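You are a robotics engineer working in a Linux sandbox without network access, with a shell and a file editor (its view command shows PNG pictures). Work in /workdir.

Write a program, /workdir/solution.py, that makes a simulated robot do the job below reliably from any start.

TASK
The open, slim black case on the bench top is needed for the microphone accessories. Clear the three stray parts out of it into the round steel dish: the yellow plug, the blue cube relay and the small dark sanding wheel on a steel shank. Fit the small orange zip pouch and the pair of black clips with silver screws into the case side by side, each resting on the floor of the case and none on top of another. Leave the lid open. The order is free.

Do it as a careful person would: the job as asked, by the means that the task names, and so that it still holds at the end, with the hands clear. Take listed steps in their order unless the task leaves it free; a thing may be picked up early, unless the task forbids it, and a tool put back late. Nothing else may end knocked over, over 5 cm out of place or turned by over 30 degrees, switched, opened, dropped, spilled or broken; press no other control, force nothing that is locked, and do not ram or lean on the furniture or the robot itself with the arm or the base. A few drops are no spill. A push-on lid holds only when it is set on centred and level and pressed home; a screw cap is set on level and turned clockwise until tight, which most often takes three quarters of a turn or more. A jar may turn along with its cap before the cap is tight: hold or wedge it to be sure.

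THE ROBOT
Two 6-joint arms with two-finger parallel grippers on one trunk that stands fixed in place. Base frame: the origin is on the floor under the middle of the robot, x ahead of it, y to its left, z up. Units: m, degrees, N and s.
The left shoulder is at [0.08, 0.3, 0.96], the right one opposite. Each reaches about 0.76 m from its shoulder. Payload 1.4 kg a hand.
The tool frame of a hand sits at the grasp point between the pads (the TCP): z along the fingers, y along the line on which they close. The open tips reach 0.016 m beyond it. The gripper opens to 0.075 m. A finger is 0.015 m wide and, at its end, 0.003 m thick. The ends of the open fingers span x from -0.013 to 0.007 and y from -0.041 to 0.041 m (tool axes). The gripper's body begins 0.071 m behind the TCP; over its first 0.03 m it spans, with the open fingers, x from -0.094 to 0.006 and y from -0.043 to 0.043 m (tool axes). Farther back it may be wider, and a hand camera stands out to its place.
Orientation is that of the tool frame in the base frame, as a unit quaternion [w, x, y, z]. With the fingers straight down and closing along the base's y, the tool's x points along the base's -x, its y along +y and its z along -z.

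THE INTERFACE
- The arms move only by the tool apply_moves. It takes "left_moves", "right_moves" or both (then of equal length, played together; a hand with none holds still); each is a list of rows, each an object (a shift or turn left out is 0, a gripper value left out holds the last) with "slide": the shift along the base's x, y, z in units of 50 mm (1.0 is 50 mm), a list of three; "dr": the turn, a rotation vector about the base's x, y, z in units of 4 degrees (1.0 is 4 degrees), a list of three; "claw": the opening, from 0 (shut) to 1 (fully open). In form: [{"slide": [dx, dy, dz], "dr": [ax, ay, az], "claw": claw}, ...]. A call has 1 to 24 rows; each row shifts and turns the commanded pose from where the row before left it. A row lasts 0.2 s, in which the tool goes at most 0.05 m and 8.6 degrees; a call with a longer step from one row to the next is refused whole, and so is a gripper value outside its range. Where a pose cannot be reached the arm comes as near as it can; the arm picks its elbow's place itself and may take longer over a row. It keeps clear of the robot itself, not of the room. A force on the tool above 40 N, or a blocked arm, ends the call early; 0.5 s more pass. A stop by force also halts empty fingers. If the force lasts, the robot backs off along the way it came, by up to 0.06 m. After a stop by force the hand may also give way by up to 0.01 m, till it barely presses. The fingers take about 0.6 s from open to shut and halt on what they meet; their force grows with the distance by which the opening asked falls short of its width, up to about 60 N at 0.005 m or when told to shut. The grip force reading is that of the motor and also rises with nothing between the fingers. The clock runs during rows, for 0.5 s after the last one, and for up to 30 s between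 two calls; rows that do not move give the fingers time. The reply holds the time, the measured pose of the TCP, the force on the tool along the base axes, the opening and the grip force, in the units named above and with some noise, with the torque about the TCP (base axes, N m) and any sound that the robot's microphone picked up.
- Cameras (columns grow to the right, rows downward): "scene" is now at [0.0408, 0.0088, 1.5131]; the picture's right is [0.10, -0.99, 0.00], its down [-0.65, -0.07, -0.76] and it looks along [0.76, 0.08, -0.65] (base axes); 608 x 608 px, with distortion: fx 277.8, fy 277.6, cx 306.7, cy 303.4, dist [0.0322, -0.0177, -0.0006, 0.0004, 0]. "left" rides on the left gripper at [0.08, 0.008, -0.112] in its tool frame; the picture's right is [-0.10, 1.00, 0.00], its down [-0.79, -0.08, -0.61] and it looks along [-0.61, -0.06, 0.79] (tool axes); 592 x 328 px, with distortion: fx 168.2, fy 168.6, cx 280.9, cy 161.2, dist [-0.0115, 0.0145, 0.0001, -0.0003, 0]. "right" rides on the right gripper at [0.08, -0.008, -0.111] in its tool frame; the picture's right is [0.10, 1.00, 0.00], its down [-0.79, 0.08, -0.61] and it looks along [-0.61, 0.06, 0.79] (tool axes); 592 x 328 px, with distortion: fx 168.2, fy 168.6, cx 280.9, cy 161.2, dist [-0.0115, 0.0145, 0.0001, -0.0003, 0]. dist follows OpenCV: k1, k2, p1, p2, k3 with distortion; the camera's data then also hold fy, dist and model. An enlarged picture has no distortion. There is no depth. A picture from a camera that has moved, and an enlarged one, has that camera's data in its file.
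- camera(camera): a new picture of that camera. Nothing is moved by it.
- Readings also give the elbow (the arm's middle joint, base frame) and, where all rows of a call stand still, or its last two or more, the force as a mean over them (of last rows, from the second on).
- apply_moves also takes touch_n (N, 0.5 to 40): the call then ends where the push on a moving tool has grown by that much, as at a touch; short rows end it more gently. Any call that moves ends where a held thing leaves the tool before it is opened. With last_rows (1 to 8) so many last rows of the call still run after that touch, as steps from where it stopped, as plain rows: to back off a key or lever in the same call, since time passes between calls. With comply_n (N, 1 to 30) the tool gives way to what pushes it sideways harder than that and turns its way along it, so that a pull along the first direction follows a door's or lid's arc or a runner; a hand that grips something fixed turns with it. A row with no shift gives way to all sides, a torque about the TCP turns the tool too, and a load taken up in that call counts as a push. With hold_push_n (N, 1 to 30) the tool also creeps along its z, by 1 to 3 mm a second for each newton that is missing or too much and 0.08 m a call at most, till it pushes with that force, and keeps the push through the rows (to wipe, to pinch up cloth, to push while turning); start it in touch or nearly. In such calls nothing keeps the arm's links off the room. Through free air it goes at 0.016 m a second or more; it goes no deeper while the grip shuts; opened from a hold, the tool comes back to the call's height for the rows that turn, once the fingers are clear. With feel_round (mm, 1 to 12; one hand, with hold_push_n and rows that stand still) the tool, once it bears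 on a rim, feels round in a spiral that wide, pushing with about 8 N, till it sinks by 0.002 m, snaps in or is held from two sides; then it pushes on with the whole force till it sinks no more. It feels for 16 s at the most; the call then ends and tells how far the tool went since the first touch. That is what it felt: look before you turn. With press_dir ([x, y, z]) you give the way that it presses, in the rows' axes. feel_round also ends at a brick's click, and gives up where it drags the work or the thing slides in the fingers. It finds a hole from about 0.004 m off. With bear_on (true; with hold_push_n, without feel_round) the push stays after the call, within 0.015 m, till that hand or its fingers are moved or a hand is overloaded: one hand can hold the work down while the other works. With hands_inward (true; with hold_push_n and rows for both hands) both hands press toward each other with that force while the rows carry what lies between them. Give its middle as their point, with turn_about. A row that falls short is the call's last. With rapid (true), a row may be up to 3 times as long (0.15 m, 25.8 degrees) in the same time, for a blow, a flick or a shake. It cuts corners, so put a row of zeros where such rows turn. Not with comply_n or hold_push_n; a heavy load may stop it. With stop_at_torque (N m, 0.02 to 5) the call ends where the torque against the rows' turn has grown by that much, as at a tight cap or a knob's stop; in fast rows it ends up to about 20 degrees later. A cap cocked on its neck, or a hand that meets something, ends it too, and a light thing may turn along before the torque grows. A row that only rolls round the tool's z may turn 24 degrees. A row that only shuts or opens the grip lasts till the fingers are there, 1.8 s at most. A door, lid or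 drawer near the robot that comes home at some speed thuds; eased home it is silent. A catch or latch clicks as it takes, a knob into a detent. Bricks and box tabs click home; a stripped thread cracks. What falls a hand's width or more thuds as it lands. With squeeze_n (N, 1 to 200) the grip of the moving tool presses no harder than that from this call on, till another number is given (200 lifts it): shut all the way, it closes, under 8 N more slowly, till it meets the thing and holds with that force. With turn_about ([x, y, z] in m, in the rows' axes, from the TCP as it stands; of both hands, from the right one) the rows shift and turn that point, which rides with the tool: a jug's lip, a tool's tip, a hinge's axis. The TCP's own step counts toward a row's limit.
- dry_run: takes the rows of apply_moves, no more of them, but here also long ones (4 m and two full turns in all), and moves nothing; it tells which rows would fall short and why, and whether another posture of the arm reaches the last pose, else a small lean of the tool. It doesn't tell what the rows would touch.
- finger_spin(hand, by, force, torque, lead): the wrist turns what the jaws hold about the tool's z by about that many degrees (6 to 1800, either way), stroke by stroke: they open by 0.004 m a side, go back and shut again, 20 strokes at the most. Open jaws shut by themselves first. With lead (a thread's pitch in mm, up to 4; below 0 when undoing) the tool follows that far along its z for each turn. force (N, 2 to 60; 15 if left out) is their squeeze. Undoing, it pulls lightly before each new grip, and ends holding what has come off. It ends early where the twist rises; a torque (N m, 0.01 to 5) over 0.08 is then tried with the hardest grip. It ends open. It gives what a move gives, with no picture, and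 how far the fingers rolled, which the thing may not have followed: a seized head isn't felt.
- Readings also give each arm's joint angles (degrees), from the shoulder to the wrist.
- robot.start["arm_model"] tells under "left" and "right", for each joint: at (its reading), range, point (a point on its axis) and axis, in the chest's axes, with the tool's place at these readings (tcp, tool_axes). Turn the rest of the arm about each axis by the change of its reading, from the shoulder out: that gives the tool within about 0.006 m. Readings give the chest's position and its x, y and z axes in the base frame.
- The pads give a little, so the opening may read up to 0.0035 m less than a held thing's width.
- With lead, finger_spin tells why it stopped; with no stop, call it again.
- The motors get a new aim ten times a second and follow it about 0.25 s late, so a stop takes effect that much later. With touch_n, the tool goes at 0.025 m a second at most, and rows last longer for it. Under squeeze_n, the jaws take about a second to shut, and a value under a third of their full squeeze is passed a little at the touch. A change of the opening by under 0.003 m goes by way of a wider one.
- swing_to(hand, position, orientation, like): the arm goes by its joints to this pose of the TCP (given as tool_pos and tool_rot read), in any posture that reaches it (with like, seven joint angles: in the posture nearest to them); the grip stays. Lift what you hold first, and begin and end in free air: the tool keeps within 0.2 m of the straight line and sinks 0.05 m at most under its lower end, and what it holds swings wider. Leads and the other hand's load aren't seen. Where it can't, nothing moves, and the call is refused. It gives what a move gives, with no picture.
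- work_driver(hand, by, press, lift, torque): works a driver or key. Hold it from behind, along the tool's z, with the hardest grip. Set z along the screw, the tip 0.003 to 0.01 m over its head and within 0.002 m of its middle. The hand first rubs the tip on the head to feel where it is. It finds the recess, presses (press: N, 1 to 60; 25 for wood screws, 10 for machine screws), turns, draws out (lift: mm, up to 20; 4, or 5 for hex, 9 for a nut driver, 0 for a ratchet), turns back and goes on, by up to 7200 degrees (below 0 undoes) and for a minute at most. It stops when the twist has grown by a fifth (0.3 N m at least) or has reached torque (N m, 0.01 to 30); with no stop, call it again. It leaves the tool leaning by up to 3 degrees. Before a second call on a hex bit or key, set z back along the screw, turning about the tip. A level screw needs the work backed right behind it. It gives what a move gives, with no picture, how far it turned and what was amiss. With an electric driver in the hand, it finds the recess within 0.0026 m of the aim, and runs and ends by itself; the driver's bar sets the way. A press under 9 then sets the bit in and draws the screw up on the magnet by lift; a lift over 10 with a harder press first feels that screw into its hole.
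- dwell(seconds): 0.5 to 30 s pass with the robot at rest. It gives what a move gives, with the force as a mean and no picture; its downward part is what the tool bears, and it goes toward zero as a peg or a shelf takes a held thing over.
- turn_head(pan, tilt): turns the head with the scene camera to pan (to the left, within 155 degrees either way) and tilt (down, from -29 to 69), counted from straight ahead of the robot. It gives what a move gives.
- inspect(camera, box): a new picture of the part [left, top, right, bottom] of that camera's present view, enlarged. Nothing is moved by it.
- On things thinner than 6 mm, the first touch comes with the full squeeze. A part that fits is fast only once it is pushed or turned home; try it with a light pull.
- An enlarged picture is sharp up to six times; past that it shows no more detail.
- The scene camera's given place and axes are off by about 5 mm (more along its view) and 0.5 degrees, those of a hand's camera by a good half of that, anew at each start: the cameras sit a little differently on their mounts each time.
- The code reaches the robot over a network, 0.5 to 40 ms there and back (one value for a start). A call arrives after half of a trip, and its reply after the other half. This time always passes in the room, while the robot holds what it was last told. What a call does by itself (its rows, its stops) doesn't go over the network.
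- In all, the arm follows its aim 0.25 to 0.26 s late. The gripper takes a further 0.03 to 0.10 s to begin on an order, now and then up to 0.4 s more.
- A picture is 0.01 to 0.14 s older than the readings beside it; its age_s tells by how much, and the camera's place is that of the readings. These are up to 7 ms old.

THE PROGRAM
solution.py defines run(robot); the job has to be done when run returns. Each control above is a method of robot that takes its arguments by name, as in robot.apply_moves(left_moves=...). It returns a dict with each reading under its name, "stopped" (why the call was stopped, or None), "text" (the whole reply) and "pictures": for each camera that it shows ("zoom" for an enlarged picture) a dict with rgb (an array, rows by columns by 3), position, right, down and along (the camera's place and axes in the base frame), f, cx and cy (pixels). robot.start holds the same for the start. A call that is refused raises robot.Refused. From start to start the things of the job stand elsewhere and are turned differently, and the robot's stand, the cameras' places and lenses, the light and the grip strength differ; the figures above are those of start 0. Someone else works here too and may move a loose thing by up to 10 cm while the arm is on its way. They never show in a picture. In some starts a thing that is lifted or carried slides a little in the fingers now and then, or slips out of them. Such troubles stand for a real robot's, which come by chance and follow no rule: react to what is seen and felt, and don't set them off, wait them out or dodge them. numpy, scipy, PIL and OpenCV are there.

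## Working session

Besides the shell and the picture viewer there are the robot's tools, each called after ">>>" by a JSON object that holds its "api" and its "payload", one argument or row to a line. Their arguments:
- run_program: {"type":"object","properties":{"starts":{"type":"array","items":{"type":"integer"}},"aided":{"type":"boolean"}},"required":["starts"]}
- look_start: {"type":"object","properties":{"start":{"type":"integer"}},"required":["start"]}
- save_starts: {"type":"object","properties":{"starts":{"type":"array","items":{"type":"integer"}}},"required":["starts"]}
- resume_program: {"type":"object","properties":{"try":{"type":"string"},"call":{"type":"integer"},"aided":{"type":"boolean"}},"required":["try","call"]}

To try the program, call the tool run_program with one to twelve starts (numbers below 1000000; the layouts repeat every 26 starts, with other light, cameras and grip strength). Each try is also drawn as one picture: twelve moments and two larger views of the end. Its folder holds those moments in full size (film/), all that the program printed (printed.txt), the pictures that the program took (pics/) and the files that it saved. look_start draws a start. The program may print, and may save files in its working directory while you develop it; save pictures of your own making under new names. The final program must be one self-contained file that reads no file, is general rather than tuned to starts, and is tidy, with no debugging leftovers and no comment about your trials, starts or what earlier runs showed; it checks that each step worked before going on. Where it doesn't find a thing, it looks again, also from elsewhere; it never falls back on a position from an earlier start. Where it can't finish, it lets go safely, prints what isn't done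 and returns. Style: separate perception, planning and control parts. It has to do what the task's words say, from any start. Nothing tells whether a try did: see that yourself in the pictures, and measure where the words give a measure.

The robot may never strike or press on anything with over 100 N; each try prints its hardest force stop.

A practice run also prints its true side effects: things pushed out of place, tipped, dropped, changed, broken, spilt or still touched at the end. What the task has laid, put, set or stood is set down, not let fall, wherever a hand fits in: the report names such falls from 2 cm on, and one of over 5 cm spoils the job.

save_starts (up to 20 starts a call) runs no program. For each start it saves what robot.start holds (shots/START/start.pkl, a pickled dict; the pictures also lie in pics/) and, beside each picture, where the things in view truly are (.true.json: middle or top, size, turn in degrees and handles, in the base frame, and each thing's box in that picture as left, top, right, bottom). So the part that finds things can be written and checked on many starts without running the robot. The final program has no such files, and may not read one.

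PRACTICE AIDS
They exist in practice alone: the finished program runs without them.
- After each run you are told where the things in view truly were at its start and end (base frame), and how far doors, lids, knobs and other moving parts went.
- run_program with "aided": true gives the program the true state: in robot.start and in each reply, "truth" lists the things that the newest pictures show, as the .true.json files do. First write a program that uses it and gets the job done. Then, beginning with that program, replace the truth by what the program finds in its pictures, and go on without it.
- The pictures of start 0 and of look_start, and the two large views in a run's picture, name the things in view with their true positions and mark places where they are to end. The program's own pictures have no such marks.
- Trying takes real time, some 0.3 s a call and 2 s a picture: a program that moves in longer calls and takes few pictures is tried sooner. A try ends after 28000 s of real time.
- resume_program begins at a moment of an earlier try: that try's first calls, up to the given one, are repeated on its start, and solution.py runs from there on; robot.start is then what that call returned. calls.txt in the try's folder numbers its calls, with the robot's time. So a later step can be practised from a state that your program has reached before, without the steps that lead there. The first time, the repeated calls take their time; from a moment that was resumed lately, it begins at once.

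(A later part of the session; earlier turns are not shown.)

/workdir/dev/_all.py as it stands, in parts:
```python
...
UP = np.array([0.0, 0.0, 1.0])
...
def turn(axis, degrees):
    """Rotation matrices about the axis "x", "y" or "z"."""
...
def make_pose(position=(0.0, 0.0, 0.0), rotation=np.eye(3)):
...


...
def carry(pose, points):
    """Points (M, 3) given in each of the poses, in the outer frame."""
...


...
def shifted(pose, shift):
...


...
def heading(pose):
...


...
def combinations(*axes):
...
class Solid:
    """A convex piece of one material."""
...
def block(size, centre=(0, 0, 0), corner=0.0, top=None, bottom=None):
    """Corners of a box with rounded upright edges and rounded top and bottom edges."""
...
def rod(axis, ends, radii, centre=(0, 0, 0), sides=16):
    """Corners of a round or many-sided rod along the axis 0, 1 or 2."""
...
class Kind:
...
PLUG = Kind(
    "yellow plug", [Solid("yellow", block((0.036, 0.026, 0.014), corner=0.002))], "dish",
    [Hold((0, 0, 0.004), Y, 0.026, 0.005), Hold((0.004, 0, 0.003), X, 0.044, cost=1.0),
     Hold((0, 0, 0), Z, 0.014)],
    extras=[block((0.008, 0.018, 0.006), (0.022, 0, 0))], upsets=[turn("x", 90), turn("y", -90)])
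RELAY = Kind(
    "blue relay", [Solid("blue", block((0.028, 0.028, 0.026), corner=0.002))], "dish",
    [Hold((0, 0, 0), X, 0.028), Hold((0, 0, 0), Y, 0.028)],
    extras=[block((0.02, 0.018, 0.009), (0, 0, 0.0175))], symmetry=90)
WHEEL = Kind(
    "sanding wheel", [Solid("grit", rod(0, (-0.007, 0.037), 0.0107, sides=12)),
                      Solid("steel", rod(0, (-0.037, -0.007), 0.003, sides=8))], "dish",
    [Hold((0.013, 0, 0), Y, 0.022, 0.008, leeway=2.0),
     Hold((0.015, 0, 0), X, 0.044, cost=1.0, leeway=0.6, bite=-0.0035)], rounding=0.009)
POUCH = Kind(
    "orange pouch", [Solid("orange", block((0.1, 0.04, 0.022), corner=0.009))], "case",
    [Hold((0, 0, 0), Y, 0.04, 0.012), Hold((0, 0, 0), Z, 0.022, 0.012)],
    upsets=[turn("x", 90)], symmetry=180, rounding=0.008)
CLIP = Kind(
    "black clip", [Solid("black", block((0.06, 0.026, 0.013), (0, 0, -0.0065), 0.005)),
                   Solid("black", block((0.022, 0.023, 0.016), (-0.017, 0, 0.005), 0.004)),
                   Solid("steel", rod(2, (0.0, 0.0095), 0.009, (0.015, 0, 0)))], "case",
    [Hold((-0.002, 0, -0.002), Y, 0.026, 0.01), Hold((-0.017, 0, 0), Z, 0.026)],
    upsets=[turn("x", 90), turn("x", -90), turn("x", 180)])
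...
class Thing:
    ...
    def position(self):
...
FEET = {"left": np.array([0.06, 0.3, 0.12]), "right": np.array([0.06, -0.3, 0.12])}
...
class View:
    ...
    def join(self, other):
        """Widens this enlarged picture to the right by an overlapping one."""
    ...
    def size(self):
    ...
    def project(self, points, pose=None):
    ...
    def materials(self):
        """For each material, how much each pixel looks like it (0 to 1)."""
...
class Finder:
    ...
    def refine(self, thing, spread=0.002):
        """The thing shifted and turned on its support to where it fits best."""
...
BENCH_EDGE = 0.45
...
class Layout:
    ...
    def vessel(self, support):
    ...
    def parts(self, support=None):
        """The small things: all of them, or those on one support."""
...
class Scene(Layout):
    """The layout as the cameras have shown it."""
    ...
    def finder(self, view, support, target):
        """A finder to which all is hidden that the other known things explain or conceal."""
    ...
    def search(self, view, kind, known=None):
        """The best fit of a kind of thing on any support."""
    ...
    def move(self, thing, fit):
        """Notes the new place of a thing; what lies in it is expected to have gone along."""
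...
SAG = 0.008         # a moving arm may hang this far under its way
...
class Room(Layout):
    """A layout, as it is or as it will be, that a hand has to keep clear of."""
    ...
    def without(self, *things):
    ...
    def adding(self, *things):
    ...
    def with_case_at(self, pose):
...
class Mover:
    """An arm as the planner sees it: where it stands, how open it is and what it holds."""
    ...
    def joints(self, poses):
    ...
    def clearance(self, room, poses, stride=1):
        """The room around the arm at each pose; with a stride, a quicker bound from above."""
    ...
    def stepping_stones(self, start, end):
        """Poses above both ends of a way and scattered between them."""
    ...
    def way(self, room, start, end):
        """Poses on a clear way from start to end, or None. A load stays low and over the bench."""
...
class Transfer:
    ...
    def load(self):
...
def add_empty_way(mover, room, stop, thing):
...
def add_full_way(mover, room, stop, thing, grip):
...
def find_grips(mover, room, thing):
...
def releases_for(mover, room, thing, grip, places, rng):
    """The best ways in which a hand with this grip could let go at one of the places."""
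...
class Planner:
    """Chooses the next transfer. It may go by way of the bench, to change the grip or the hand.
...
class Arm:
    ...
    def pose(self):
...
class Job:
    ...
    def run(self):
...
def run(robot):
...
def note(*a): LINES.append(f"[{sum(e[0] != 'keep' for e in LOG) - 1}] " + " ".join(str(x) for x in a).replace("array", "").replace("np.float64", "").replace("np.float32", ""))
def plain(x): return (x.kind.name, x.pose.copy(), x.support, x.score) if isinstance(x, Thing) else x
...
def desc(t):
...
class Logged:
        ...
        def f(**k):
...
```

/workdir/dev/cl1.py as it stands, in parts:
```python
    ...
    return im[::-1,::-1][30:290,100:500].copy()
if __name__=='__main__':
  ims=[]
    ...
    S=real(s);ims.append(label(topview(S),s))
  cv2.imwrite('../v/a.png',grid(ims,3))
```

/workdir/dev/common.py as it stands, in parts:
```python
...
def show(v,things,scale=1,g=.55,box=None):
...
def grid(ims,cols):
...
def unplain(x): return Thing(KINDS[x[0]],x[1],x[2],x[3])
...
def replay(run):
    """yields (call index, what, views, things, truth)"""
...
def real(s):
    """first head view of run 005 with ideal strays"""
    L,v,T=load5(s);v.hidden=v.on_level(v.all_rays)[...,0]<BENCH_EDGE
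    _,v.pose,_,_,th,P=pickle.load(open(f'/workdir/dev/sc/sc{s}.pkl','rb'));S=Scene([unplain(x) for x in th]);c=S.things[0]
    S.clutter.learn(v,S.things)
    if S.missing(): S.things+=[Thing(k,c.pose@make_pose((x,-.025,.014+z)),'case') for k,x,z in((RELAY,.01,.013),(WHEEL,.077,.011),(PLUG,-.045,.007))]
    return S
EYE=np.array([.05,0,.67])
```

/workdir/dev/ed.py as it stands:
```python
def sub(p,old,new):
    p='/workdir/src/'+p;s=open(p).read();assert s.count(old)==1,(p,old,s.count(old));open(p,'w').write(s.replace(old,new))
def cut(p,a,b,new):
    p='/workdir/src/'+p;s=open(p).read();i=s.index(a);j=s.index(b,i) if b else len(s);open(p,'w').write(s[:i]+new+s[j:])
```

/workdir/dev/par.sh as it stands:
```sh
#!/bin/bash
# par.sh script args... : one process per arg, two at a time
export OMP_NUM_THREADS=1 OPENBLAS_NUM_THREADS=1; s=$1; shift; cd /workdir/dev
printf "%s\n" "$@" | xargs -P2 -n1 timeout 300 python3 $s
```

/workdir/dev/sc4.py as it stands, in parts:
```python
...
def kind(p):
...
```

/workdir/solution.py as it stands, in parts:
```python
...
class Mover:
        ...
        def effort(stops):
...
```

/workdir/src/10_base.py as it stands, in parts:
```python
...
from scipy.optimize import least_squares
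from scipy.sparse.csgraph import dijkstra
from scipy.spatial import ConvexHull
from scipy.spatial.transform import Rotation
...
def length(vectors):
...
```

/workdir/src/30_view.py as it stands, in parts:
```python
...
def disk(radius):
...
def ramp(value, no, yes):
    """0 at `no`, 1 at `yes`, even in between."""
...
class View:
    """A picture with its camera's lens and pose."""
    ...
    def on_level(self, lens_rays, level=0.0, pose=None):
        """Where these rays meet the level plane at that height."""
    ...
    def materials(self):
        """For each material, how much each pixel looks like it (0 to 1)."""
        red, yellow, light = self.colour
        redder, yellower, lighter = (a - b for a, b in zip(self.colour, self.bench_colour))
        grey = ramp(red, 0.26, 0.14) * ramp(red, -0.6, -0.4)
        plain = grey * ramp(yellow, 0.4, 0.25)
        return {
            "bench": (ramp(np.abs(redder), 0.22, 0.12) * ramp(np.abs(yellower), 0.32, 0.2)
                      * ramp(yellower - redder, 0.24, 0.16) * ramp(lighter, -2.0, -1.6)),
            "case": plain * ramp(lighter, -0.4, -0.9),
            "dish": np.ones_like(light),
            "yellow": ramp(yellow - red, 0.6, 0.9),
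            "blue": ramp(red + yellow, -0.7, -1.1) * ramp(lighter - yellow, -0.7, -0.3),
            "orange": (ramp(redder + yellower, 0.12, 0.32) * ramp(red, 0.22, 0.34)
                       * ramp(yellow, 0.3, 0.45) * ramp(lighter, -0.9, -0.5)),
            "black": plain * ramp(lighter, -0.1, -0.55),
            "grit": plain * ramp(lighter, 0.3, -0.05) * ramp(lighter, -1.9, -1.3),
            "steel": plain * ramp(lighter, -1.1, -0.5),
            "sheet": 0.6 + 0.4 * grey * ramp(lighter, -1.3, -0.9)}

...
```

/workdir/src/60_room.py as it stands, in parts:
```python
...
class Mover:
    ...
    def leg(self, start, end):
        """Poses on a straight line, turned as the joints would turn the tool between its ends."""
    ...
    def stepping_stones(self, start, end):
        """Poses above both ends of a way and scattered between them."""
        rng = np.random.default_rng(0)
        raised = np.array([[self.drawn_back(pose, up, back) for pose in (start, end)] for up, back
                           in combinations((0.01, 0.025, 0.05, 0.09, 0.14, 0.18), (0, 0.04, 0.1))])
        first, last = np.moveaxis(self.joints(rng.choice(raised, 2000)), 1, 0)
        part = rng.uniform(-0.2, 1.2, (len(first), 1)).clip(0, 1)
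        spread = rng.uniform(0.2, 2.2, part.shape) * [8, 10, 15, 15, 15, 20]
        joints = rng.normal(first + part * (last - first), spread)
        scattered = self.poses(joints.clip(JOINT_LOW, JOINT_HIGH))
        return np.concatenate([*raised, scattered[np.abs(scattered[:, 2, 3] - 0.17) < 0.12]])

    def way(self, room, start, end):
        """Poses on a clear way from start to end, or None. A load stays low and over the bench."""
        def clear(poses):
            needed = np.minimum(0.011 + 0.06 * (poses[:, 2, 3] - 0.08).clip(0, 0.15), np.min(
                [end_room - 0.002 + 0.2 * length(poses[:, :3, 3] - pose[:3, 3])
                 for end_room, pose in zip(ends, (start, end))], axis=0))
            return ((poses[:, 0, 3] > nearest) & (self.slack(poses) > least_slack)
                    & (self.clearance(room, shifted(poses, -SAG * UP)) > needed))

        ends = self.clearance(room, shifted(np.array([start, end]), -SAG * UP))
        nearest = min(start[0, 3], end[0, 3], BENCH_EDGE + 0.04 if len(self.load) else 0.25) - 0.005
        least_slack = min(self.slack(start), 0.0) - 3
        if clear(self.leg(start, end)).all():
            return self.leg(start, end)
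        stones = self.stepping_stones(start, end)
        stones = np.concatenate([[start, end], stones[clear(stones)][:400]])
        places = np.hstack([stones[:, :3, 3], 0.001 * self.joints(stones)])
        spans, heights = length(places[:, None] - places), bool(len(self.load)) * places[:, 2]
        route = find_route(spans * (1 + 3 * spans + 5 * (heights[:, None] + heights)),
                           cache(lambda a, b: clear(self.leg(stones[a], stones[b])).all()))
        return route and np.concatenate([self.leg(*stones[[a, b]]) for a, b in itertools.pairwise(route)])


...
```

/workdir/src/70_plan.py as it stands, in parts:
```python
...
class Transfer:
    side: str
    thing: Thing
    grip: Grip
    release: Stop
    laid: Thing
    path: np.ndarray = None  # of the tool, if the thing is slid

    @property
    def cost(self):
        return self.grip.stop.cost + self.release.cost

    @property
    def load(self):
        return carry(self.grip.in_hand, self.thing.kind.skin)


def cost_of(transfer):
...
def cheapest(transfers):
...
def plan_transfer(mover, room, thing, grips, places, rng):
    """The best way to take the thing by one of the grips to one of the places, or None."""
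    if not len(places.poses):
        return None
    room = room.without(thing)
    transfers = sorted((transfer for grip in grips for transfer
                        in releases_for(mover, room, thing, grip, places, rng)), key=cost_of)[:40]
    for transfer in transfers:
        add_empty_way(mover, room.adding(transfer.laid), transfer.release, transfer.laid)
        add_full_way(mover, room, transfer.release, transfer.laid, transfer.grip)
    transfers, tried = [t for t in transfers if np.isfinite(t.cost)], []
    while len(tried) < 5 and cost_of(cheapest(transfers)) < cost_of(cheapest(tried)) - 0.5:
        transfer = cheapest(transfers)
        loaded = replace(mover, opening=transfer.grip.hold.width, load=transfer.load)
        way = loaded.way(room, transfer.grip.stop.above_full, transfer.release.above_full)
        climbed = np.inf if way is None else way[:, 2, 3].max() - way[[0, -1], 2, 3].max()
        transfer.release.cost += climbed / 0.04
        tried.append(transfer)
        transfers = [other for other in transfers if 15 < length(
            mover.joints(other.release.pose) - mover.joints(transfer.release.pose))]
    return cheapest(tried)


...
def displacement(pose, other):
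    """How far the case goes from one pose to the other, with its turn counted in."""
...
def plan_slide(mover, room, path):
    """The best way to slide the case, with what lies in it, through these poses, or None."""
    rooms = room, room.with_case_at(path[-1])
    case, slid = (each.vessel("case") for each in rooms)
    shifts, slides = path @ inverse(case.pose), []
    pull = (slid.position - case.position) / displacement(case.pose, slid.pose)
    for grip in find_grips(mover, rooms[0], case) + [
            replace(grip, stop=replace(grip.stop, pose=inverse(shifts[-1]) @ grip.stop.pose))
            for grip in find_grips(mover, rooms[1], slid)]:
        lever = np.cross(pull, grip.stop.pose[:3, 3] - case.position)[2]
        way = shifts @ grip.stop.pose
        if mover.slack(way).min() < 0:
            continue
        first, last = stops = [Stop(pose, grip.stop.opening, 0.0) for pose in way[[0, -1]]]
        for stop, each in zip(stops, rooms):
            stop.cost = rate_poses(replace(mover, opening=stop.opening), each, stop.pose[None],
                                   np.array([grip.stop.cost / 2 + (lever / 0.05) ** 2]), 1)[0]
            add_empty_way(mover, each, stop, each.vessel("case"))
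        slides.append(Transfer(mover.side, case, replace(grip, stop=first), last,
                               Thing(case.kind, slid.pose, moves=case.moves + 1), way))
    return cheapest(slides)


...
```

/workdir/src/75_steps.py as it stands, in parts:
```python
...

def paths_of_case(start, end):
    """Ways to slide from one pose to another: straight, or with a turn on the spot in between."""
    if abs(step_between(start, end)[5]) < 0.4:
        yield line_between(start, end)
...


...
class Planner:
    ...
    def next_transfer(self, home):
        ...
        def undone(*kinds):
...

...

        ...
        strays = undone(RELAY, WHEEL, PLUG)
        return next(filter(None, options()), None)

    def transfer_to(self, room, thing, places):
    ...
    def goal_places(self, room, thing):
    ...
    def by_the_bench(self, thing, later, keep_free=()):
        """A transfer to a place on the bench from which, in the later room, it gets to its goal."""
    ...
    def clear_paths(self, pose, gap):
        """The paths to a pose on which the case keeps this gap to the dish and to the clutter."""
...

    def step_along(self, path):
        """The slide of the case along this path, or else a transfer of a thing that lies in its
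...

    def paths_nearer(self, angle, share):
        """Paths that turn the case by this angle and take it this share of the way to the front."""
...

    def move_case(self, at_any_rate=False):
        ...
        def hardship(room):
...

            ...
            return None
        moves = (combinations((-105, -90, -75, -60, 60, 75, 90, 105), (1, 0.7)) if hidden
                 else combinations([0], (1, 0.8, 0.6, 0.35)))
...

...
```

```bash
cd /workdir/dev && cat > e.py <<'E'
from ed import *
cut('75_steps.py','    def step_along','    def paths_nearer','''    def slide_along(self, path):
        room = self.room.without(*self.in_the_way(path))
        return cheapest(plan_slide(mover, room, path) for mover in self.movers)

    def first_step_of(self, slide):
        """The slide itself, or else a transfer of a thing that lies in its way or that would be
        hard to get at afterwards."""
        in_the_way = self.in_the_way(slide.path)
        later = self.room.without(*in_the_way, *self.room.parts("case")).with_case_at(slide.path[-1])
        swept = [replace(slide.thing, pose=pose) for pose in slide.path[::-2]]
        for thing in sorted(self.room.parts("bench"), key=lambda thing: -thing.kind.radius):
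            if thing in in_the_way or not thing.moves and 2 * self.EASY < cost_of(
                    self.transfer_to(later, thing, self.goal_places(later, thing))):
                clearing = self.by_the_bench(thing, later, swept)
                if clearing:
                    return clearing
        return None if in_the_way else slide

''')
cut('75_steps.py','        moves = (combinations((-105',None,'''        def effort(slide):
            return (hardship(self.room.with_case_at(slide.laid.pose)) + slide.cost / 2
                    + 25 * displacement(case.pose, slide.laid.pose)
                    + self.DETOUR * len(self.in_the_way(slide.path)))

        moves = (combinations((-90, -75, 75, 90, 105), (1, 0.7)) if hidden
                 else combinations([0], (1, 0.8, 0.6, 0.35)))
        slides = [self.slide_along(path) for move in moves
                  for path in itertools.islice(self.paths_nearer(*move), 3)]
        options = sorted(((effort(slide), slide) for slide in slides if slide), key=lambda each: each[0])
        now = np.inf if hidden or at_any_rate else hardship(self.room)
        note("   nearer", round(now, 1), len(options), [(round(o[0], 1), (o[1].laid.position[:2] * 1e3).round(), heading(o[1].laid.pose).round()) for o in options[:4]])  #dev
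        return first_of(self.first_step_of(slide) for cost, slide in options[:5] if cost < now)

    def slide_home(self, home):
        case = self.room.vessel("case")
        if home is None or displacement(case.pose, home) < 0.03 or case.moves >= 2 * self.MOST_MOVES:
            return None
        slides = (cheapest(self.slide_along(path)
                           for shift in combinations((-0.004, -0.014), (0, -0.012, 0.012), [0])
                           for path in self.clear_paths(shifted(home, shift), gap)[:1])
                  for gap in (0.012, 0.006, 0.0))
        return first_of(self.first_step_of(slide) for slide in slides if slide)


''')
sub('75_steps.py','next(filter(None, options()), None)','first_of(options())')
sub('75_steps.py','def paths_of_case','''def first_of(options):
    return next(filter(None, options), None)


def paths_of_case''')
sub('70_plan.py','moves=case.moves + 1), way))','moves=case.moves + 1), path))')
sub('70_plan.py','# of the tool, if the thing is slid','# the poses of a thing that is slid')
E
python3 e.py; sed -i 's/timeout 300/timeout 280/' par.sh; time ./par.sh plan1.py 5 10 15 20 2>&1 | sort -n | cut -c1-1300
```

```text
15 156s UNDONE ['orange pouch'] [0.64 0.18] 79 | pouch>b l8 |  clip>b r6 |  clip>b l7 | case>bench(558,158) l 6.2+7.6 [b-20 t32 w26|b-20 t32] h4 |  plug>d r5 | relay>b l7 | relay>d r2 | wheel>b l7 | wheel>d r3 | pouch>bench(525,345) l 0.6+10.0 [b0 t35 w40|b2 t34] | pouch>bench(526,341) l 0.4+16.4 [b0 t30 w40|b0 t33] |  clip>c l1 |  clip>c l2 |  clip>bench(563,42) l 0.6+16.3 [b0 t35 w26|b0 t34] |  clip>c l1 |  clip>bench(544,28) l 0.3+16.9 [b0 t25 w26|b-1 t25] |  clip>c l2 ['[-1]    nearer inf 3 [((23.5), ([558., 158.]), (4.0)), ((23.9), ([583., 138.]), (4.0)), ((24.3), ([583., 158.]), (4.0))]']
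real	9m20.035s
user	16m23.697s
sys	0m1.699s
```

```bash
cd /workdir/dev && cat > w2.py <<'E'
from common import *
import cProfile,pstats
rng=np.random.default_rng(0);S=real(15);c=S.things[0]
S.move(c,replace(c,pose=make_pose((.558,.158,0),turn('z',4))))
p=Thing(POUCH,make_pose((.52,.345,.011),turn('z',10)))
R=Room(S.things[:2]+[p],S.clutter);M=[Mover(k,make_pose()) for k in FEET];Pn=Planner(M,R,EYE,rng)
pl=Pn.goal_places(R,p);m=M[0];G=find_grips(m,R,p)
room=R.without(p)
T=sorted((t for g in G for t in releases_for(m,room,p,g,pl,rng)),key=cost_of)[:3]
fr=find_route
def find_route(e,f):
    n=[0]
    def g(a,b): n[0]+=1;return f(a,b)
    t0=time.time();r=fr(e,g);print('stones',len(e),'checks',n[0],f.cache_info().misses,r,time.time()-t0);return r
import common;common.find_route=find_route
for t in T:
    add_empty_way(m,room.adding(t.laid),t.release,t.laid);add_full_way(m,room,t.release,t.laid,t.grip)
    l=replace(m,opening=.04,load=t.load);a,b=t.grip.stop.above_full,t.release.above_full;w=l.way(room,a,b)
    print(desc(t),m.joints(a).round(),m.joints(b).round(),None if w is None else w[:,2,3].max().round(3))
st=l.stepping_stones(a,b);cl=l.clearance(room,shifted(st,-SAG*UP));ok=(cl>.02)&(st[:,0,3]>.485);print(len(st),ok.sum());q=st[ok];k=np.abs(q[:,1,3]-.24)<.03;print(q[k][:,:3,3],m.joints(q[k]).round())
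cProfile.run('Pn.transfer_to(R,p,pl)','/tmp/p');pstats.Stats('/tmp/p').sort_stats('cumtime').print_stats(14)
E
python3 w2.py | cut -c1-170 | grep -v '^$'
```

```text
stones 324 checks 393 172 None 0.3577454090118408
pouch>case(620,159) l 0.4+0.4 [b0 t30 w40|b2 t32] [ 5. 66. 77. 49. -2. -4.] [-18.  37.  30.  69. -14. -19.] None
stones 339 checks 471 182 None 0.3762834072113037
pouch>case(620,159) l 0.4+0.5 [b0 t30 w40|b-6 t31] [ 5. 66. 77. 49. -2. -4.] [-14.  37.  29.  67.  -5. -20.] None
stones 341 checks 410 181 None 0.39682435989379883
pouch>case(620,159) l 0.4+0.6 [b0 t30 w40|b-7 t32] [ 5. 66. 77. 49. -2. -4.] [-13.  38.  31.  65.  -4. -20.] None
1320 316
[[0.59 0.26 0.23]
 [0.57 0.25 0.27]
 [0.7  0.22 0.28]
 [0.5  0.22 0.28]
 [0.58 0.26 0.23]
 [0.58 0.25 0.23]
 [0.51 0.24 0.25]
 [0.55 0.26 0.26]
 [0.52 0.27 0.28]
 [0.5  0.25 0.22]
 [0.53 0.22 0.24]
 [0.49 0.23 0.2 ]
 [0.5  0.21 0.28]
 [0.54 0.22 0.22]
 [0.53 0.26 0.26]
 [0.61 0.22 0.25]
 [0.54 0.24 0.23]
 [0.58 0.26 0.22]
 [0.65 0.24 0.26]
 [0.6  0.25 0.23]
 [0.57 0.25 0.23]
 [0.53 0.22 0.22]
 [0.58 0.23 0.26]
 [0.5  0.23 0.24]
 [0.58 0.21 0.24]
 [0.59 0.26 0.22]
 [0.5  0.23 0.28]
 [0.51 0.27 0.21]
 [0.55 0.22 0.22]
 [0.5  0.23 0.21]
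 [0.51 0.26 0.26]
 [0.52 0.26 0.27]
 [0.57 0.27 0.22]
 [0.5  0.25 0.28]
 [0.52 0.22 0.28]
 [0.69 0.23 0.22]
 [0.49 0.24 0.24]
 [0.54 0.22 0.26]
 [0.49 0.25 0.26]
 [0.51 0.25 0.28]
 [0.52 0.21 0.26]
 [0.5  0.26 0.29]
 [0.53 0.25 0.22]
 [0.62 0.24 0.22]
 [0.55 0.21 0.24]
 [0.52 0.22 0.21]
 [0.51 0.25 0.25]
 [0.51 0.24 0.25]
 [0.68 0.22 0.29]
 [0.58 0.23 0.26]
 [0.53 0.26 0.2 ]
 [0.51 0.22 0.26]
 [0.62 0.26 0.24]
 [0.5  0.22 0.21]
 [0.53 0.23 0.26]
 [0.5  0.25 0.24]
 [0.51 0.27 0.28]
 [0.58 0.23 0.28]
 [0.52 0.27 0.28]
 [0.53 0.22 0.2 ]
 [0.58 0.21 0.24]
 [0.51 0.27 0.27]
 [0.49 0.26 0.21]
 [0.51 0.27 0.24]
 [0.5  0.21 0.27]
 [0.64 0.21 0.22]
 [0.54 0.21 0.26]
 [0.5  0.25 0.25]
 [0.49 0.24 0.23]
 [0.56 0.22 0.25]
 [0.62 0.27 0.26]] [[ -5.  69.  59.  45.  -3. -10.]
 [ -0.  63.  38.  67.  12. -14.]
 [ -9.  51.  36.  33. -12. -25.]
 [-10.  62.  26.  93.  -7. -34.]
 [ -4.  69.  57.  53.   4.  11.]
 [-11.  53.  27.  77. -18.  -8.]
 [ -5.  58.  26.  93.  15.  32.]
 [-11.  75.  63.  49. -21. -13.]
 [ -6.  84.  68.  51.  -8. -11.]
 [ -8.  67.  47.  80.  -9. -18.]
 [-13.  56.  26.  89. -12.  -4.]
 [-10.  65.  47.  82.  -3.  -5.]
 [-10.  66.  34.  85.  -1. -14.]
 [-13.  54.  26.  87. -12.  -9.]
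 [-25.  43.  26.  93. -80.   1.]
 [ -7.  71.  66.  29.   1.  -1.]
 [ -6.  68.  50.  68.  -7. -30.]
 [ -4.  73.  67.  41.  -1. -13.]
 [-18.  46.  26.  51. -50.  -7.]
 [ -7.  65.  51.  53.  -7.  -5.]
 [ -9.  58.  35.  72. -15. -14.]
 [ -1.  57.  34.  85.  16. -38.]
 [ -3.  64.  44.  60.  10. -21.]
 [ -8.  60.  30.  93.  -4. -18.]
 [ -8.  69.  57.  51.  -2. -27.]
 [ -2.  66.  54.  54.  -1. -27.]
 [-14.  61.  26.  93. -19. -27.]
 [ -5.  63.  42.  83.  -3.  -5.]
 [ -3.  65.  51.  65.  14. -26.]
 [-10.  63.  42.  84. -11. -30.]
 [  9.  76.  62.  65.  27. -46.]
 [ -2.  64.  32.  86.   3. -19.]
 [ -6.  55.  31.  79. -15. -23.]
 [ -4.  76.  51.  73.   8.   4.]
 [ -4.  69.  42.  77.   5. -35.]
 [ -6.  44.  26.  50.  -8. -35.]
 [ -8.  61.  33.  93.  -4. -12.]
 [-14.  75.  58.  57. -10.  18.]
 [ -1.  70.  44.  84.  12. -17.]
 [ -8.  64.  30.  87. -11. -20.]
 [-12.  63.  34.  84.  -7. -17.]
 [ -7.  64.  28.  92. -13. -32.]
 [ -6.  70.  56.  66.  -8. -33.]
 [-17.  45.  26.  69. -53. -53.]
 [-10.  57.  29.  82.  -1.  -4.]
 [-13.  62.  41.  79.  -7.   2.]
 [-10.  69.  45.  81. -19. -33.]
 [-11.  66.  41.  81.  -6.  15.]
 [ -4.  49.  26.  45.  19.  15.]
 [ -8.  55.  26.  75.  -3.   4.]
 [ -6.  61.  43.  77.  -7. -14.]
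 [  0.  63.  34.  85.  25. -12.]
 [ -9.  63.  50.  50. -24. -37.]
 [ -9.  63.  42.  83.  -3. -23.]
 [ -7.  70.  47.  71.  -2. -18.]
 [ -6.  64.  37.  88.  -3. -19.]
 [-11.  80.  61.  62. -21.  -2.]
 [ -4.  61.  35.  68.   2. -32.]
 [-17.  70.  49.  70. -33.  23.]
 [-12.  57.  36.  83.  -5.  -4.]
 [ -8.  53.  26.  76.   2. -17.]
 [ -0.  61.  26.  93.   1. -39.]
 [ -4.  62.  39.  92.  -2. -28.]
 [-10.  86.  79.  44. -12.  23.]
 [-13.  61.  26.  93. -12. -31.]
 [ -9.  55.  42.  48.  -5. -17.]
 [ -9.  59.  27.  83.   2.  -6.]
 [ -7.  60.  28.  93.  -2.  -7.]
 [ -4.  80.  67.  64.   6. -17.]
 [ -7.  66.  46.  66.  -2. -30.]
 [ -2.  62.  44.  54.  13.  37.]]
stones 327 checks 369 167 None 0.43527793884277344
stones 351 checks 377 164 None 0.4593491554260254
stones 369 checks 376 168 None 0.4947173595428467
stones 325 checks 374 159 None 0.43801093101501465
stones 282 checks 399 194 None 0.4841783046722412
Tue Dec 22 17:45:24 2026    /tmp/p
         1074881 function calls (1073813 primitive calls) in 2.824 seconds
   Ordered by: cumulative time
   List reduced from 274 to 14 due to restriction <14>
   ncalls  tottime  percall  cumtime  percall filename:lineno(function)
        1    0.000    0.000    2.824    2.824 {built-in method builtins.exec}
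        1    0.000    0.000    2.824    2.824 <string>:1(<module>)
        1    0.000    0.000    2.824    2.824 /workdir/dev/_all.py:1584(transfer_to)
     20/1    0.000    0.000    2.824    2.824 /workdir/dev/_all.py:1293(cheapest)
    360/1    0.000    0.000    2.824    2.824 {built-in method builtins.min}
        3    0.000    0.000    2.824    0.941 /workdir/dev/_all.py:1585(<genexpr>)
        2    0.000    0.000    2.738    1.369 /workdir/dev/_all.py:1428(plan_transfer)
        5    0.008    0.002    2.536    0.507 /workdir/dev/_all.py:1175(way)
        5    0.000    0.000    2.312    0.462 /workdir/dev/w2.py:11(find_route)
        5    0.271    0.054    2.311    0.462 /workdir/dev/_all.py:1198(find_route)
     1895    0.003    0.000    1.244    0.001 /workdir/dev/w2.py:13(g)
      852    0.003    0.000    1.241    0.001 /workdir/dev/_all.py:1194(<lambda>)
      971    0.029    0.000    1.089    0.001 /workdir/dev/_all.py:1139(clearance)
      862    0.023    0.000    1.053    0.001 /workdir/dev/_all.py:1177(clear)
```

```bash
cd /workdir/dev && cat > e.py <<'E'
from ed import *
sub('10_base.py','from scipy.sparse.csgraph import dijkstra\n','')
cut('60_room.py','        spans, heights = length',None,'''        route = find_route(length(places[:, None] - places), 3 * bool(len(self.load)) * places[:, 2],
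                           cache(lambda a, b: clear(self.leg(stones[a], stones[b])).all()))
        return route and np.concatenate([self.leg(*stones[[a, b]]) for a, b in itertools.pairwise(route)])


def find_route(spans, tolls, is_free):
    """The numbers of the stops on a route from stop 0 to stop 1, or None. Routes are grown from
    both ends until they meet."""
    trees = {0: [0]}, {1: [1]}
    for stop in range(2, len(spans)):
        for tree in trees:
            nearest = min(tree, key=spans[stop].item)
            if is_free(nearest, stop):
                tree[stop] = tree[nearest] + [stop]
        if all(stop in tree for tree in trees):
            return shortened(trees[0][stop] + trees[1][stop][-2::-1], spans, tolls, is_free)
    return None


def shortened(route, spans, tolls, is_free):
    """The route without needless stops and with cheaper ones in the place of the others."""
    short = [route[0]]
    while short[-1] != route[-1]:
        ahead = route[route.index(short[-1]) + 1:]
        short.append(next((stop for stop in ahead[::-1] if is_free(short[-1], stop)), ahead[0]))
    for k in range(1, len(short) - 1):
        before, after = short[k - 1], short[k + 1]
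        efforts = spans[before] + spans[after] + tolls
        cheaper = np.argsort(efforts)[:(efforts < efforts[short[k]]).sum()]
        short[k] = next((stop for stop in cheaper[::len(cheaper) // 30 + 1]
                         if is_free(before, stop) and is_free(stop, after)), short[k])
    return short


''')
sub('60_room.py','[:400]])','[:200]])')
sub('60_room.py','raised, 2000','raised, 1200')
sub('70_plan.py','''    transfers, tried = [t for t in transfers if np.isfinite(t.cost)], []
    while len(tried) < 5 and cost_of(cheapest(transfers)) < cost_of(cheapest(tried)) - 0.5:''','''    tried = []
    while len(tried) < 4 and cost_of(cheapest(transfers)) + 2 * len(tried) < cost_of(cheapest(tried)):''')
E
python3 e.py; sed -i '/^fr=/,/^import common/d;/^st=/d' w2.py; python3 w2.py | cut -c1-170 | grep -v '^$' | head -8;  time ./par.sh plan1.py 5 10 15 20 2>&1 | sort -n | cut -c1-1300
```

```text
pouch>case(620,159) l 0.4+0.4 [b0 t30 w40|b2 t32] [ 5. 66. 77. 49. -2. -4.] [-18.  37.  30.  69. -14. -19.] 0.222
pouch>case(620,159) l 0.4+0.5 [b0 t30 w40|b-6 t31] [ 5. 66. 77. 49. -2. -4.] [-14.  37.  29.  67.  -5. -20.] 0.212
pouch>case(620,159) l 0.4+0.6 [b0 t30 w40|b-7 t32] [ 5. 66. 77. 49. -2. -4.] [-13.  38.  31.  65.  -4. -20.] 0.212
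Tue Dec 22 17:46:45 2026    /tmp/p
         268203 function calls (267805 primitive calls) in 0.623 seconds
   Ordered by: cumulative time
   List reduced from 205 to 14 due to restriction <14>
   ncalls  tottime  percall  cumtime  percall filename:lineno(function)
5 175s UNDONE [] [0.67 0.09] 92 | pouch>b l5 |  clip>b l7 |  clip>b l7 | case>bench(561,114) l 2.8+2.8 [b15 t42 w26|b15 t42] h167 | wheel>dish(556,-182) l 1.7+6.9 [b0 t45 w22|b-5 t51] |  plug>dish(565,-137) l 2.1+6.5 [b0 t40 w26|b5 t48] | relay>b l9 | relay>d r1 | pouch>c l1 |  clip>c l1 |  clip>c l2 | case>bench(665,106) l 3.4+3.4 [b15 t38 w26|b15 t38] h92 ['[-1]    nearer inf 19 [((18.6), ([561., 114.]), (167.0)), ((18.8), ([556., 114.]), (-178.0)), ((18.9), ([561.,  94.]), (167.0)), ((18.9), ([556.,  94.]), (-178.0))]']
10 201s UNDONE [] [0.64 0.21] 98 | pouch>bench(523,392) l 9.7+4.5 [b-5 t60 w40|b-4 t61] |  clip>b l5 |  clip>b l8 | case>bench(559,233) l 2.3+2.3 [b10 t46 w26|b10 t46] h173 | wheel>dish(606,-101) l 1.7+5.6 [b0 t45 w22|b-5 t49] | relay>dish(618,-62) l 2.3+8.0 [b5 t40 w28|b13 t48] |  plug>bench(525,60) l 1.2+10.4 [b0 t30 w26|b1 t34] |  plug>d r3 | pouch>c l1 |  clip>c l5 |  clip>c l5 ['[-1]    nearer inf 26 [((16.7), ([559., 233.]), (173.0)), ((16.8), ([559., 213.]), (173.0)), ((17.0), ([559., 193.]), (173.0)), ((17.1), ([559., 213.]), (-172.0))]']
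15 109s UNDONE [] [0.64 0.18] 79 | pouch>bench(527,-8) l 2.7+9.7 [b-10 t27 w40|b-1 t26] |  clip>b r7 |  clip>b l6 | case>bench(558,158) l 6.2+7.6 [b-20 t32 w26|b-20 t32] h4 |  plug>d r5 | relay>b l7 | relay>d r2 | wheel>b l8 | wheel>d r3 | pouch>c l1 |  clip>c l2 |  clip>c l6 | case>bench(638,178) l 11.5+11.9 [b-25 t38 w26|b-25 t38] h79 ['[-1]    nearer inf 3 [((23.5), ([558., 158.]), (4.0)), ((23.9), ([583., 138.]), (4.0)), ((24.3), ([583., 158.]), (4.0))]']
20 173s UNDONE [] [0.65 0.2 ] 100 | pouch>b l7 |  clip>b l6 |  clip>b l7 | case>bench(558,221) l 1.8+1.8 [b10 t36 w26|b10 t36] h175 | relay>dish(580,-119) l 2.7+6.0 [b5 t45 w28|b7 t52] | wheel>b l9 | wheel>d r1 |  plug>dish(547,-155) l 2.1+6.9 [b0 t40 w26|b-6 t49] | pouch>c l4 |  clip>c l4 |  clip>c l5 ['[-1]    nearer inf 18 [((16.3), ([558., 221.]), (175.0)), ((16.4), ([558., 201.]), (175.0)), ((16.6), ([558., 181.]), (175.0)), ((16.8), ([560., 221.]), (-170.0))]']
real	6m15.626s
user	10m55.122s
sys	0m1.398s
```

```bash
cd /workdir/dev && cat > fp.py <<'E'
from common import *
for run in sys.argv[1:]:
    last=None;o={}
    for i,w,vs,th in replay(run):
        if w!='scene' or i==last or vs[-1].size[1]<1000: continue
        last=i;S=Scene(th)
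        if i>320: break
        for k in (CLIP,WHEEL,POUCH,RELAY,PLUG):
            f=S.search(vs[-1],k)
            if f.score>.15: o.setdefault((k.name[-5:],f.support[0],*(f.position[:2]*50).round().astype(int)*20,'U'*int(f.pose[2,2]<.9)),[]).append(f.score)
    print(run,' | '.join(' '.join(map(str,k))+f' {max(v):.2f}' for k,v in o.items()))
E
time ./par.sh fp.py 010_start1 010_start2 010_start4 010_start6 010_start8 010_start9 009_start13
```

```text
010_start1  clip c 640 120 U 0.27 | wheel d 580 -100  0.21 | wheel d 580 -160  0.22 |  clip d 540 -160  0.19 |  clip c 660 120 U 0.18 | wheel d 580 -140  0.28 |  clip c 640 140 U 0.19 |  clip c 660 140 U 0.17
010_start2  clip c 680 80 U 0.22 | wheel d 620 -100  0.24 |  clip c 660 100 U 0.21 | wheel d 600 -100  0.25 |  clip c 680 100 U 0.17 |  clip c 660 80 U 0.21
010_start4  clip c 680 80 U 0.19 | wheel d 600 -100  0.25 |  clip c 660 80 U 0.22 | wheel d 620 -20  0.27 |  clip d 580 -100  0.19 | wheel d 620 -40  0.26 |  clip c 640 80 U 0.19
010_start6  clip c 680 140 U 0.23 | wheel d 600 -80  0.23 |  clip d 560 -80  0.23 | wheel d 620 -40  0.22 | wheel d 620 -20  0.23 | wheel d 600 -60  0.22 |  clip c 540 140 U 0.20 | wheel b 460 -340  0.21 |  clip c 520 140 U 0.20 | wheel b 440 -340  0.21 |  clip c 660 140 U 0.20
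010_start8  clip c 680 100 U 0.27 | wheel d 580 -140  0.22 | wheel d 560 -200  0.21 |  clip c 660 100 U 0.22 | wheel d 560 -120  0.21 | wheel d 580 -120  0.23 | wheel d 520 -200  0.22
010_start9  clip c 660 80 U 0.28 | wheel d 620 -140  0.22 | wheel d 620 -160  0.21 | wheel d 640 -160  0.22 |  clip c 540 100 U 0.23 |  clip d 600 -140  0.19 | wheel d 620 -200  0.22 | wheel d 600 -180  0.21 |  clip d 580 -140  0.19 | wheel d 640 -140  0.23 |  clip c 580 60 U 0.23
009_start13 wheel d 660 -60  0.21 | wheel d 680 20  0.20 | wheel d 660 0  0.21 | wheel d 660 -80  0.23
real	6m1.881s
user	11m36.494s
sys	0m2.857s
```

```bash
cd /workdir/dev && cat > cl2.py <<'E'
from common import *
ims=[]
for run in ['010_start1','010_start2','010_start6','010_start8']:
    i,w,vs,th=[x for x in replay(run) if x[1]=='scene'][-1];v=vs[-1];S=Scene(th)
    pickle.dump((v.rgb,v.pose,v.focal,v.centre,v.hidden,[plain(t) for t in th]),open(f'sc/end_{run}.pkl','wb'))
    C=[t for t in th if t.kind is CLIP];p=v.project(np.vstack([carry(t.pose,CLIP.corners) for t in C]));c=p.mean(0).astype(int);b=(*(c-[70,50]),*(c+[70,50]))
    m=np.dstack([v.materials[k] for k in('case','black','steel')])[b[1]:b[3],b[0]:b[2]];e=length(v.edges)[b[1]:b[3],b[0]:b[2]]
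    ims+=[show(v,[],2.2,.6,b),show(v,C,2.2,.6,b),cv2.resize((m*255).astype(np.uint8),None,fx=2.2,fy=2.2),cv2.resize((np.dstack([e]*3)*255).astype(np.uint8),None,fx=2.2,fy=2.2)]
cv2.imwrite('../v/a.png',grid(ims,4))
E
python3 cl2.py
```

```text
(no output)
```

View /workdir/v/a.png

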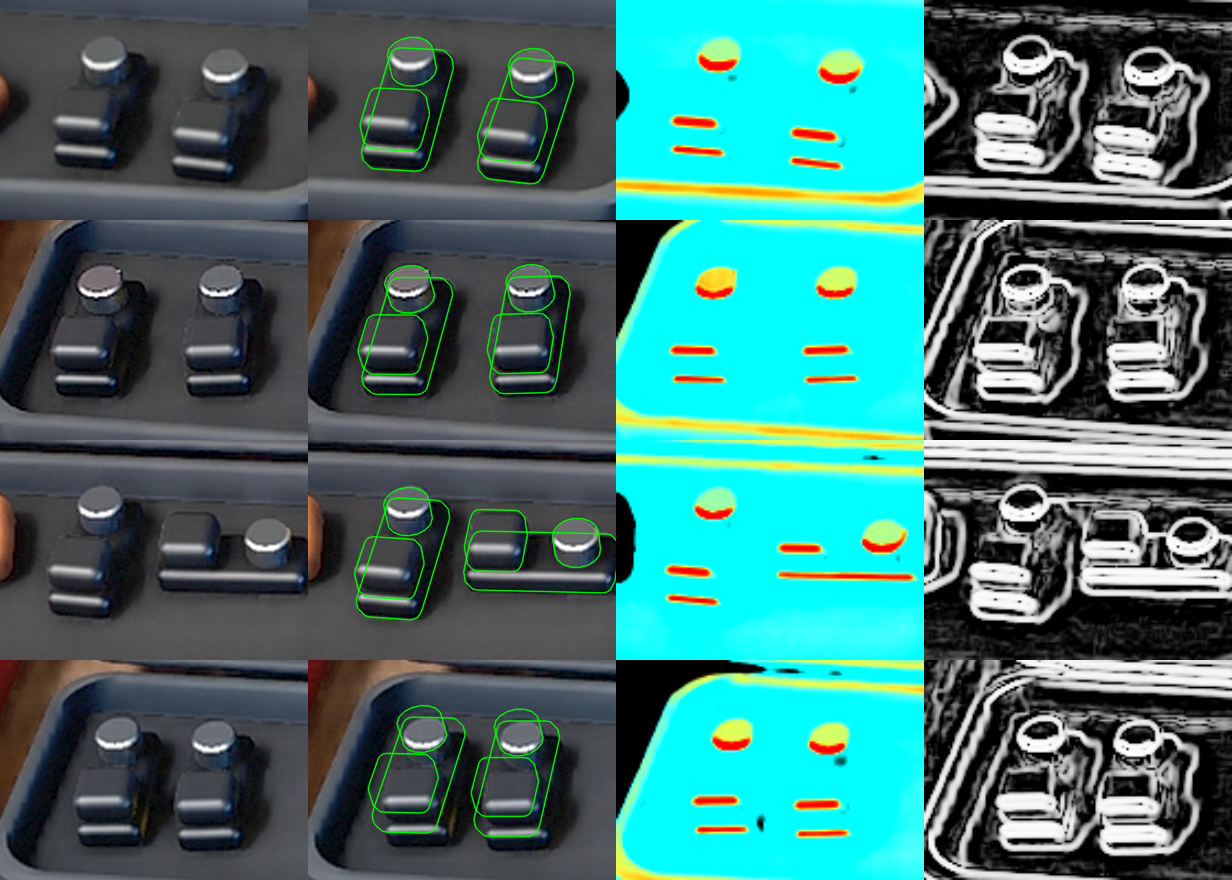

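```bash
cd /workdir/dev && cat > e.py <<'E'
from ed import *
sub('30_view.py','''        plain = grey * ramp(yellow, 0.4, 0.25)
''','''        plain = grey * ramp(yellow, 0.4, 0.25)
        matt, around = (cv2.morphologyEx(lighter, cv2.MORPH_OPEN, disk(size)) for size in (3, 10))
''')
sub('30_view.py','"black": plain * ramp(lighter, -0.1, -0.55)','"black": plain * ramp(matt, -0.1, -0.55)')
sub('30_view.py','"steel": plain * ramp(lighter, -1.1, -0.5)','"steel": plain * np.maximum(ramp(lighter, -1.0, -0.5), ramp(lighter - around, 0.3, 0.6))')
E
python3 e.py; cat > cl3.py <<'E'
from common import *
def mk(rgb,pose,f,c,hidden):
    v=View.__new__(View);v.rgb,v.pose,v.focal,v.centre,v.distortion,v.softened=rgb,pose,f,c,np.zeros(5),{}
    v.hidden=v.on_level(v.all_rays)[...,0]<BENCH_EDGE if hidden is None else hidden;return v
def views():
    o=[]
    for f in sorted(glob.glob('/workdir/dev/sc/end_*.pkl')):
        *a,th=pickle.load(open(f,'rb'));o.append((mk(*a),Scene([unplain(x) for x in th])))
    for s in (2,8,12,13,20,25,4,22):
        *a,th,P=pickle.load(open(f'/workdir/dev/sc/sc{s}.pkl','rb'));o.append((mk(*a,None),Scene([unplain(x) for x in th])))
    return o
if __name__=='__main__':
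  D=[(S.finder(v,t.support,t),t) for v,S in views() for t in S.things if t.kind is CLIP]
  for f,t in D[6:8]: t.pose=shifted(t.pose,(-.007,-.003,0))
  def kind(p):
    L,W,H,r,bl,bw,bt,bx,br,sx,sr,st,sb=p/1e3
    return Kind('c',[Solid('black',block((L,W,H),(0,0,-.013+H/2),r)),Solid('black',block((bl,bw,bt+.003),(-bx,0,(bt-.003)/2),br)),Solid('steel',rod(2,(st-sb,st),sr,(sx,0,0)))],'case')
  def sc(k): return np.array([f.refine(replace(t,kind=k),.002).score for f,t in D])
  print(sc(CLIP))
  rng=np.random.default_rng(int(sys.argv[1]));m=np.array([60,26,13,5,22,23,12,17,4,15,9,9.5,2.]);sd=np.array([1.5,1,1,1,1.5,1.5,1,1,1,1,.6,1,1.5])
  for it in range(10):
    Q=rng.normal(m,sd,(44,13)).clip(.3);Q[:,3]=np.minimum(Q[:,3],Q[:,2]/2);c=np.array([sc(kind(q)).mean() for q in Q]);e=Q[np.argsort(-c)[:10]];m=e.mean(0);sd=.6*sd+.4*e.std(0)
  print(m,'\n',sc(kind(m)),sc(kind(m)).mean())
E
time ./par.sh cl3.py 0 1
```

```text
[0.22 0.26 0.35 0.31 0.27 0.46 0.28 0.31 0.44 0.41 0.54 0.43 0.47 0.43 0.56 0.41 0.49 0.36 0.48 0.37 0.59 0.47 0.62 0.45]
[59.86 25.9  12.29  4.66 20.69 22.92 12.52 17.26  4.38 14.71  8.61 10.07  2.06] 
 [0.36 0.4  0.52 0.5  0.44 0.58 0.5  0.52 0.66 0.64 0.69 0.64 0.6  0.65 0.78 0.63 0.69 0.6  0.7  0.57 0.78 0.69 0.76 0.65] 0.6052547201785816
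[0.22 0.26 0.35 0.31 0.27 0.46 0.28 0.31 0.44 0.41 0.54 0.43 0.47 0.43 0.56 0.41 0.49 0.36 0.48 0.37 0.59 0.47 0.62 0.45]
[59.65 25.76 11.82  4.16 20.95 22.36 11.95 17.28  4.1  14.74  8.64  9.71  1.62] 
 [0.36 0.41 0.53 0.51 0.46 0.59 0.51 0.53 0.66 0.66 0.69 0.65 0.61 0.67 0.77 0.61 0.68 0.6  0.7  0.57 0.76 0.67 0.75 0.64] 0.6078068057615932
real	1m33.869s
user	3m3.712s
sys	0m2.044s
```

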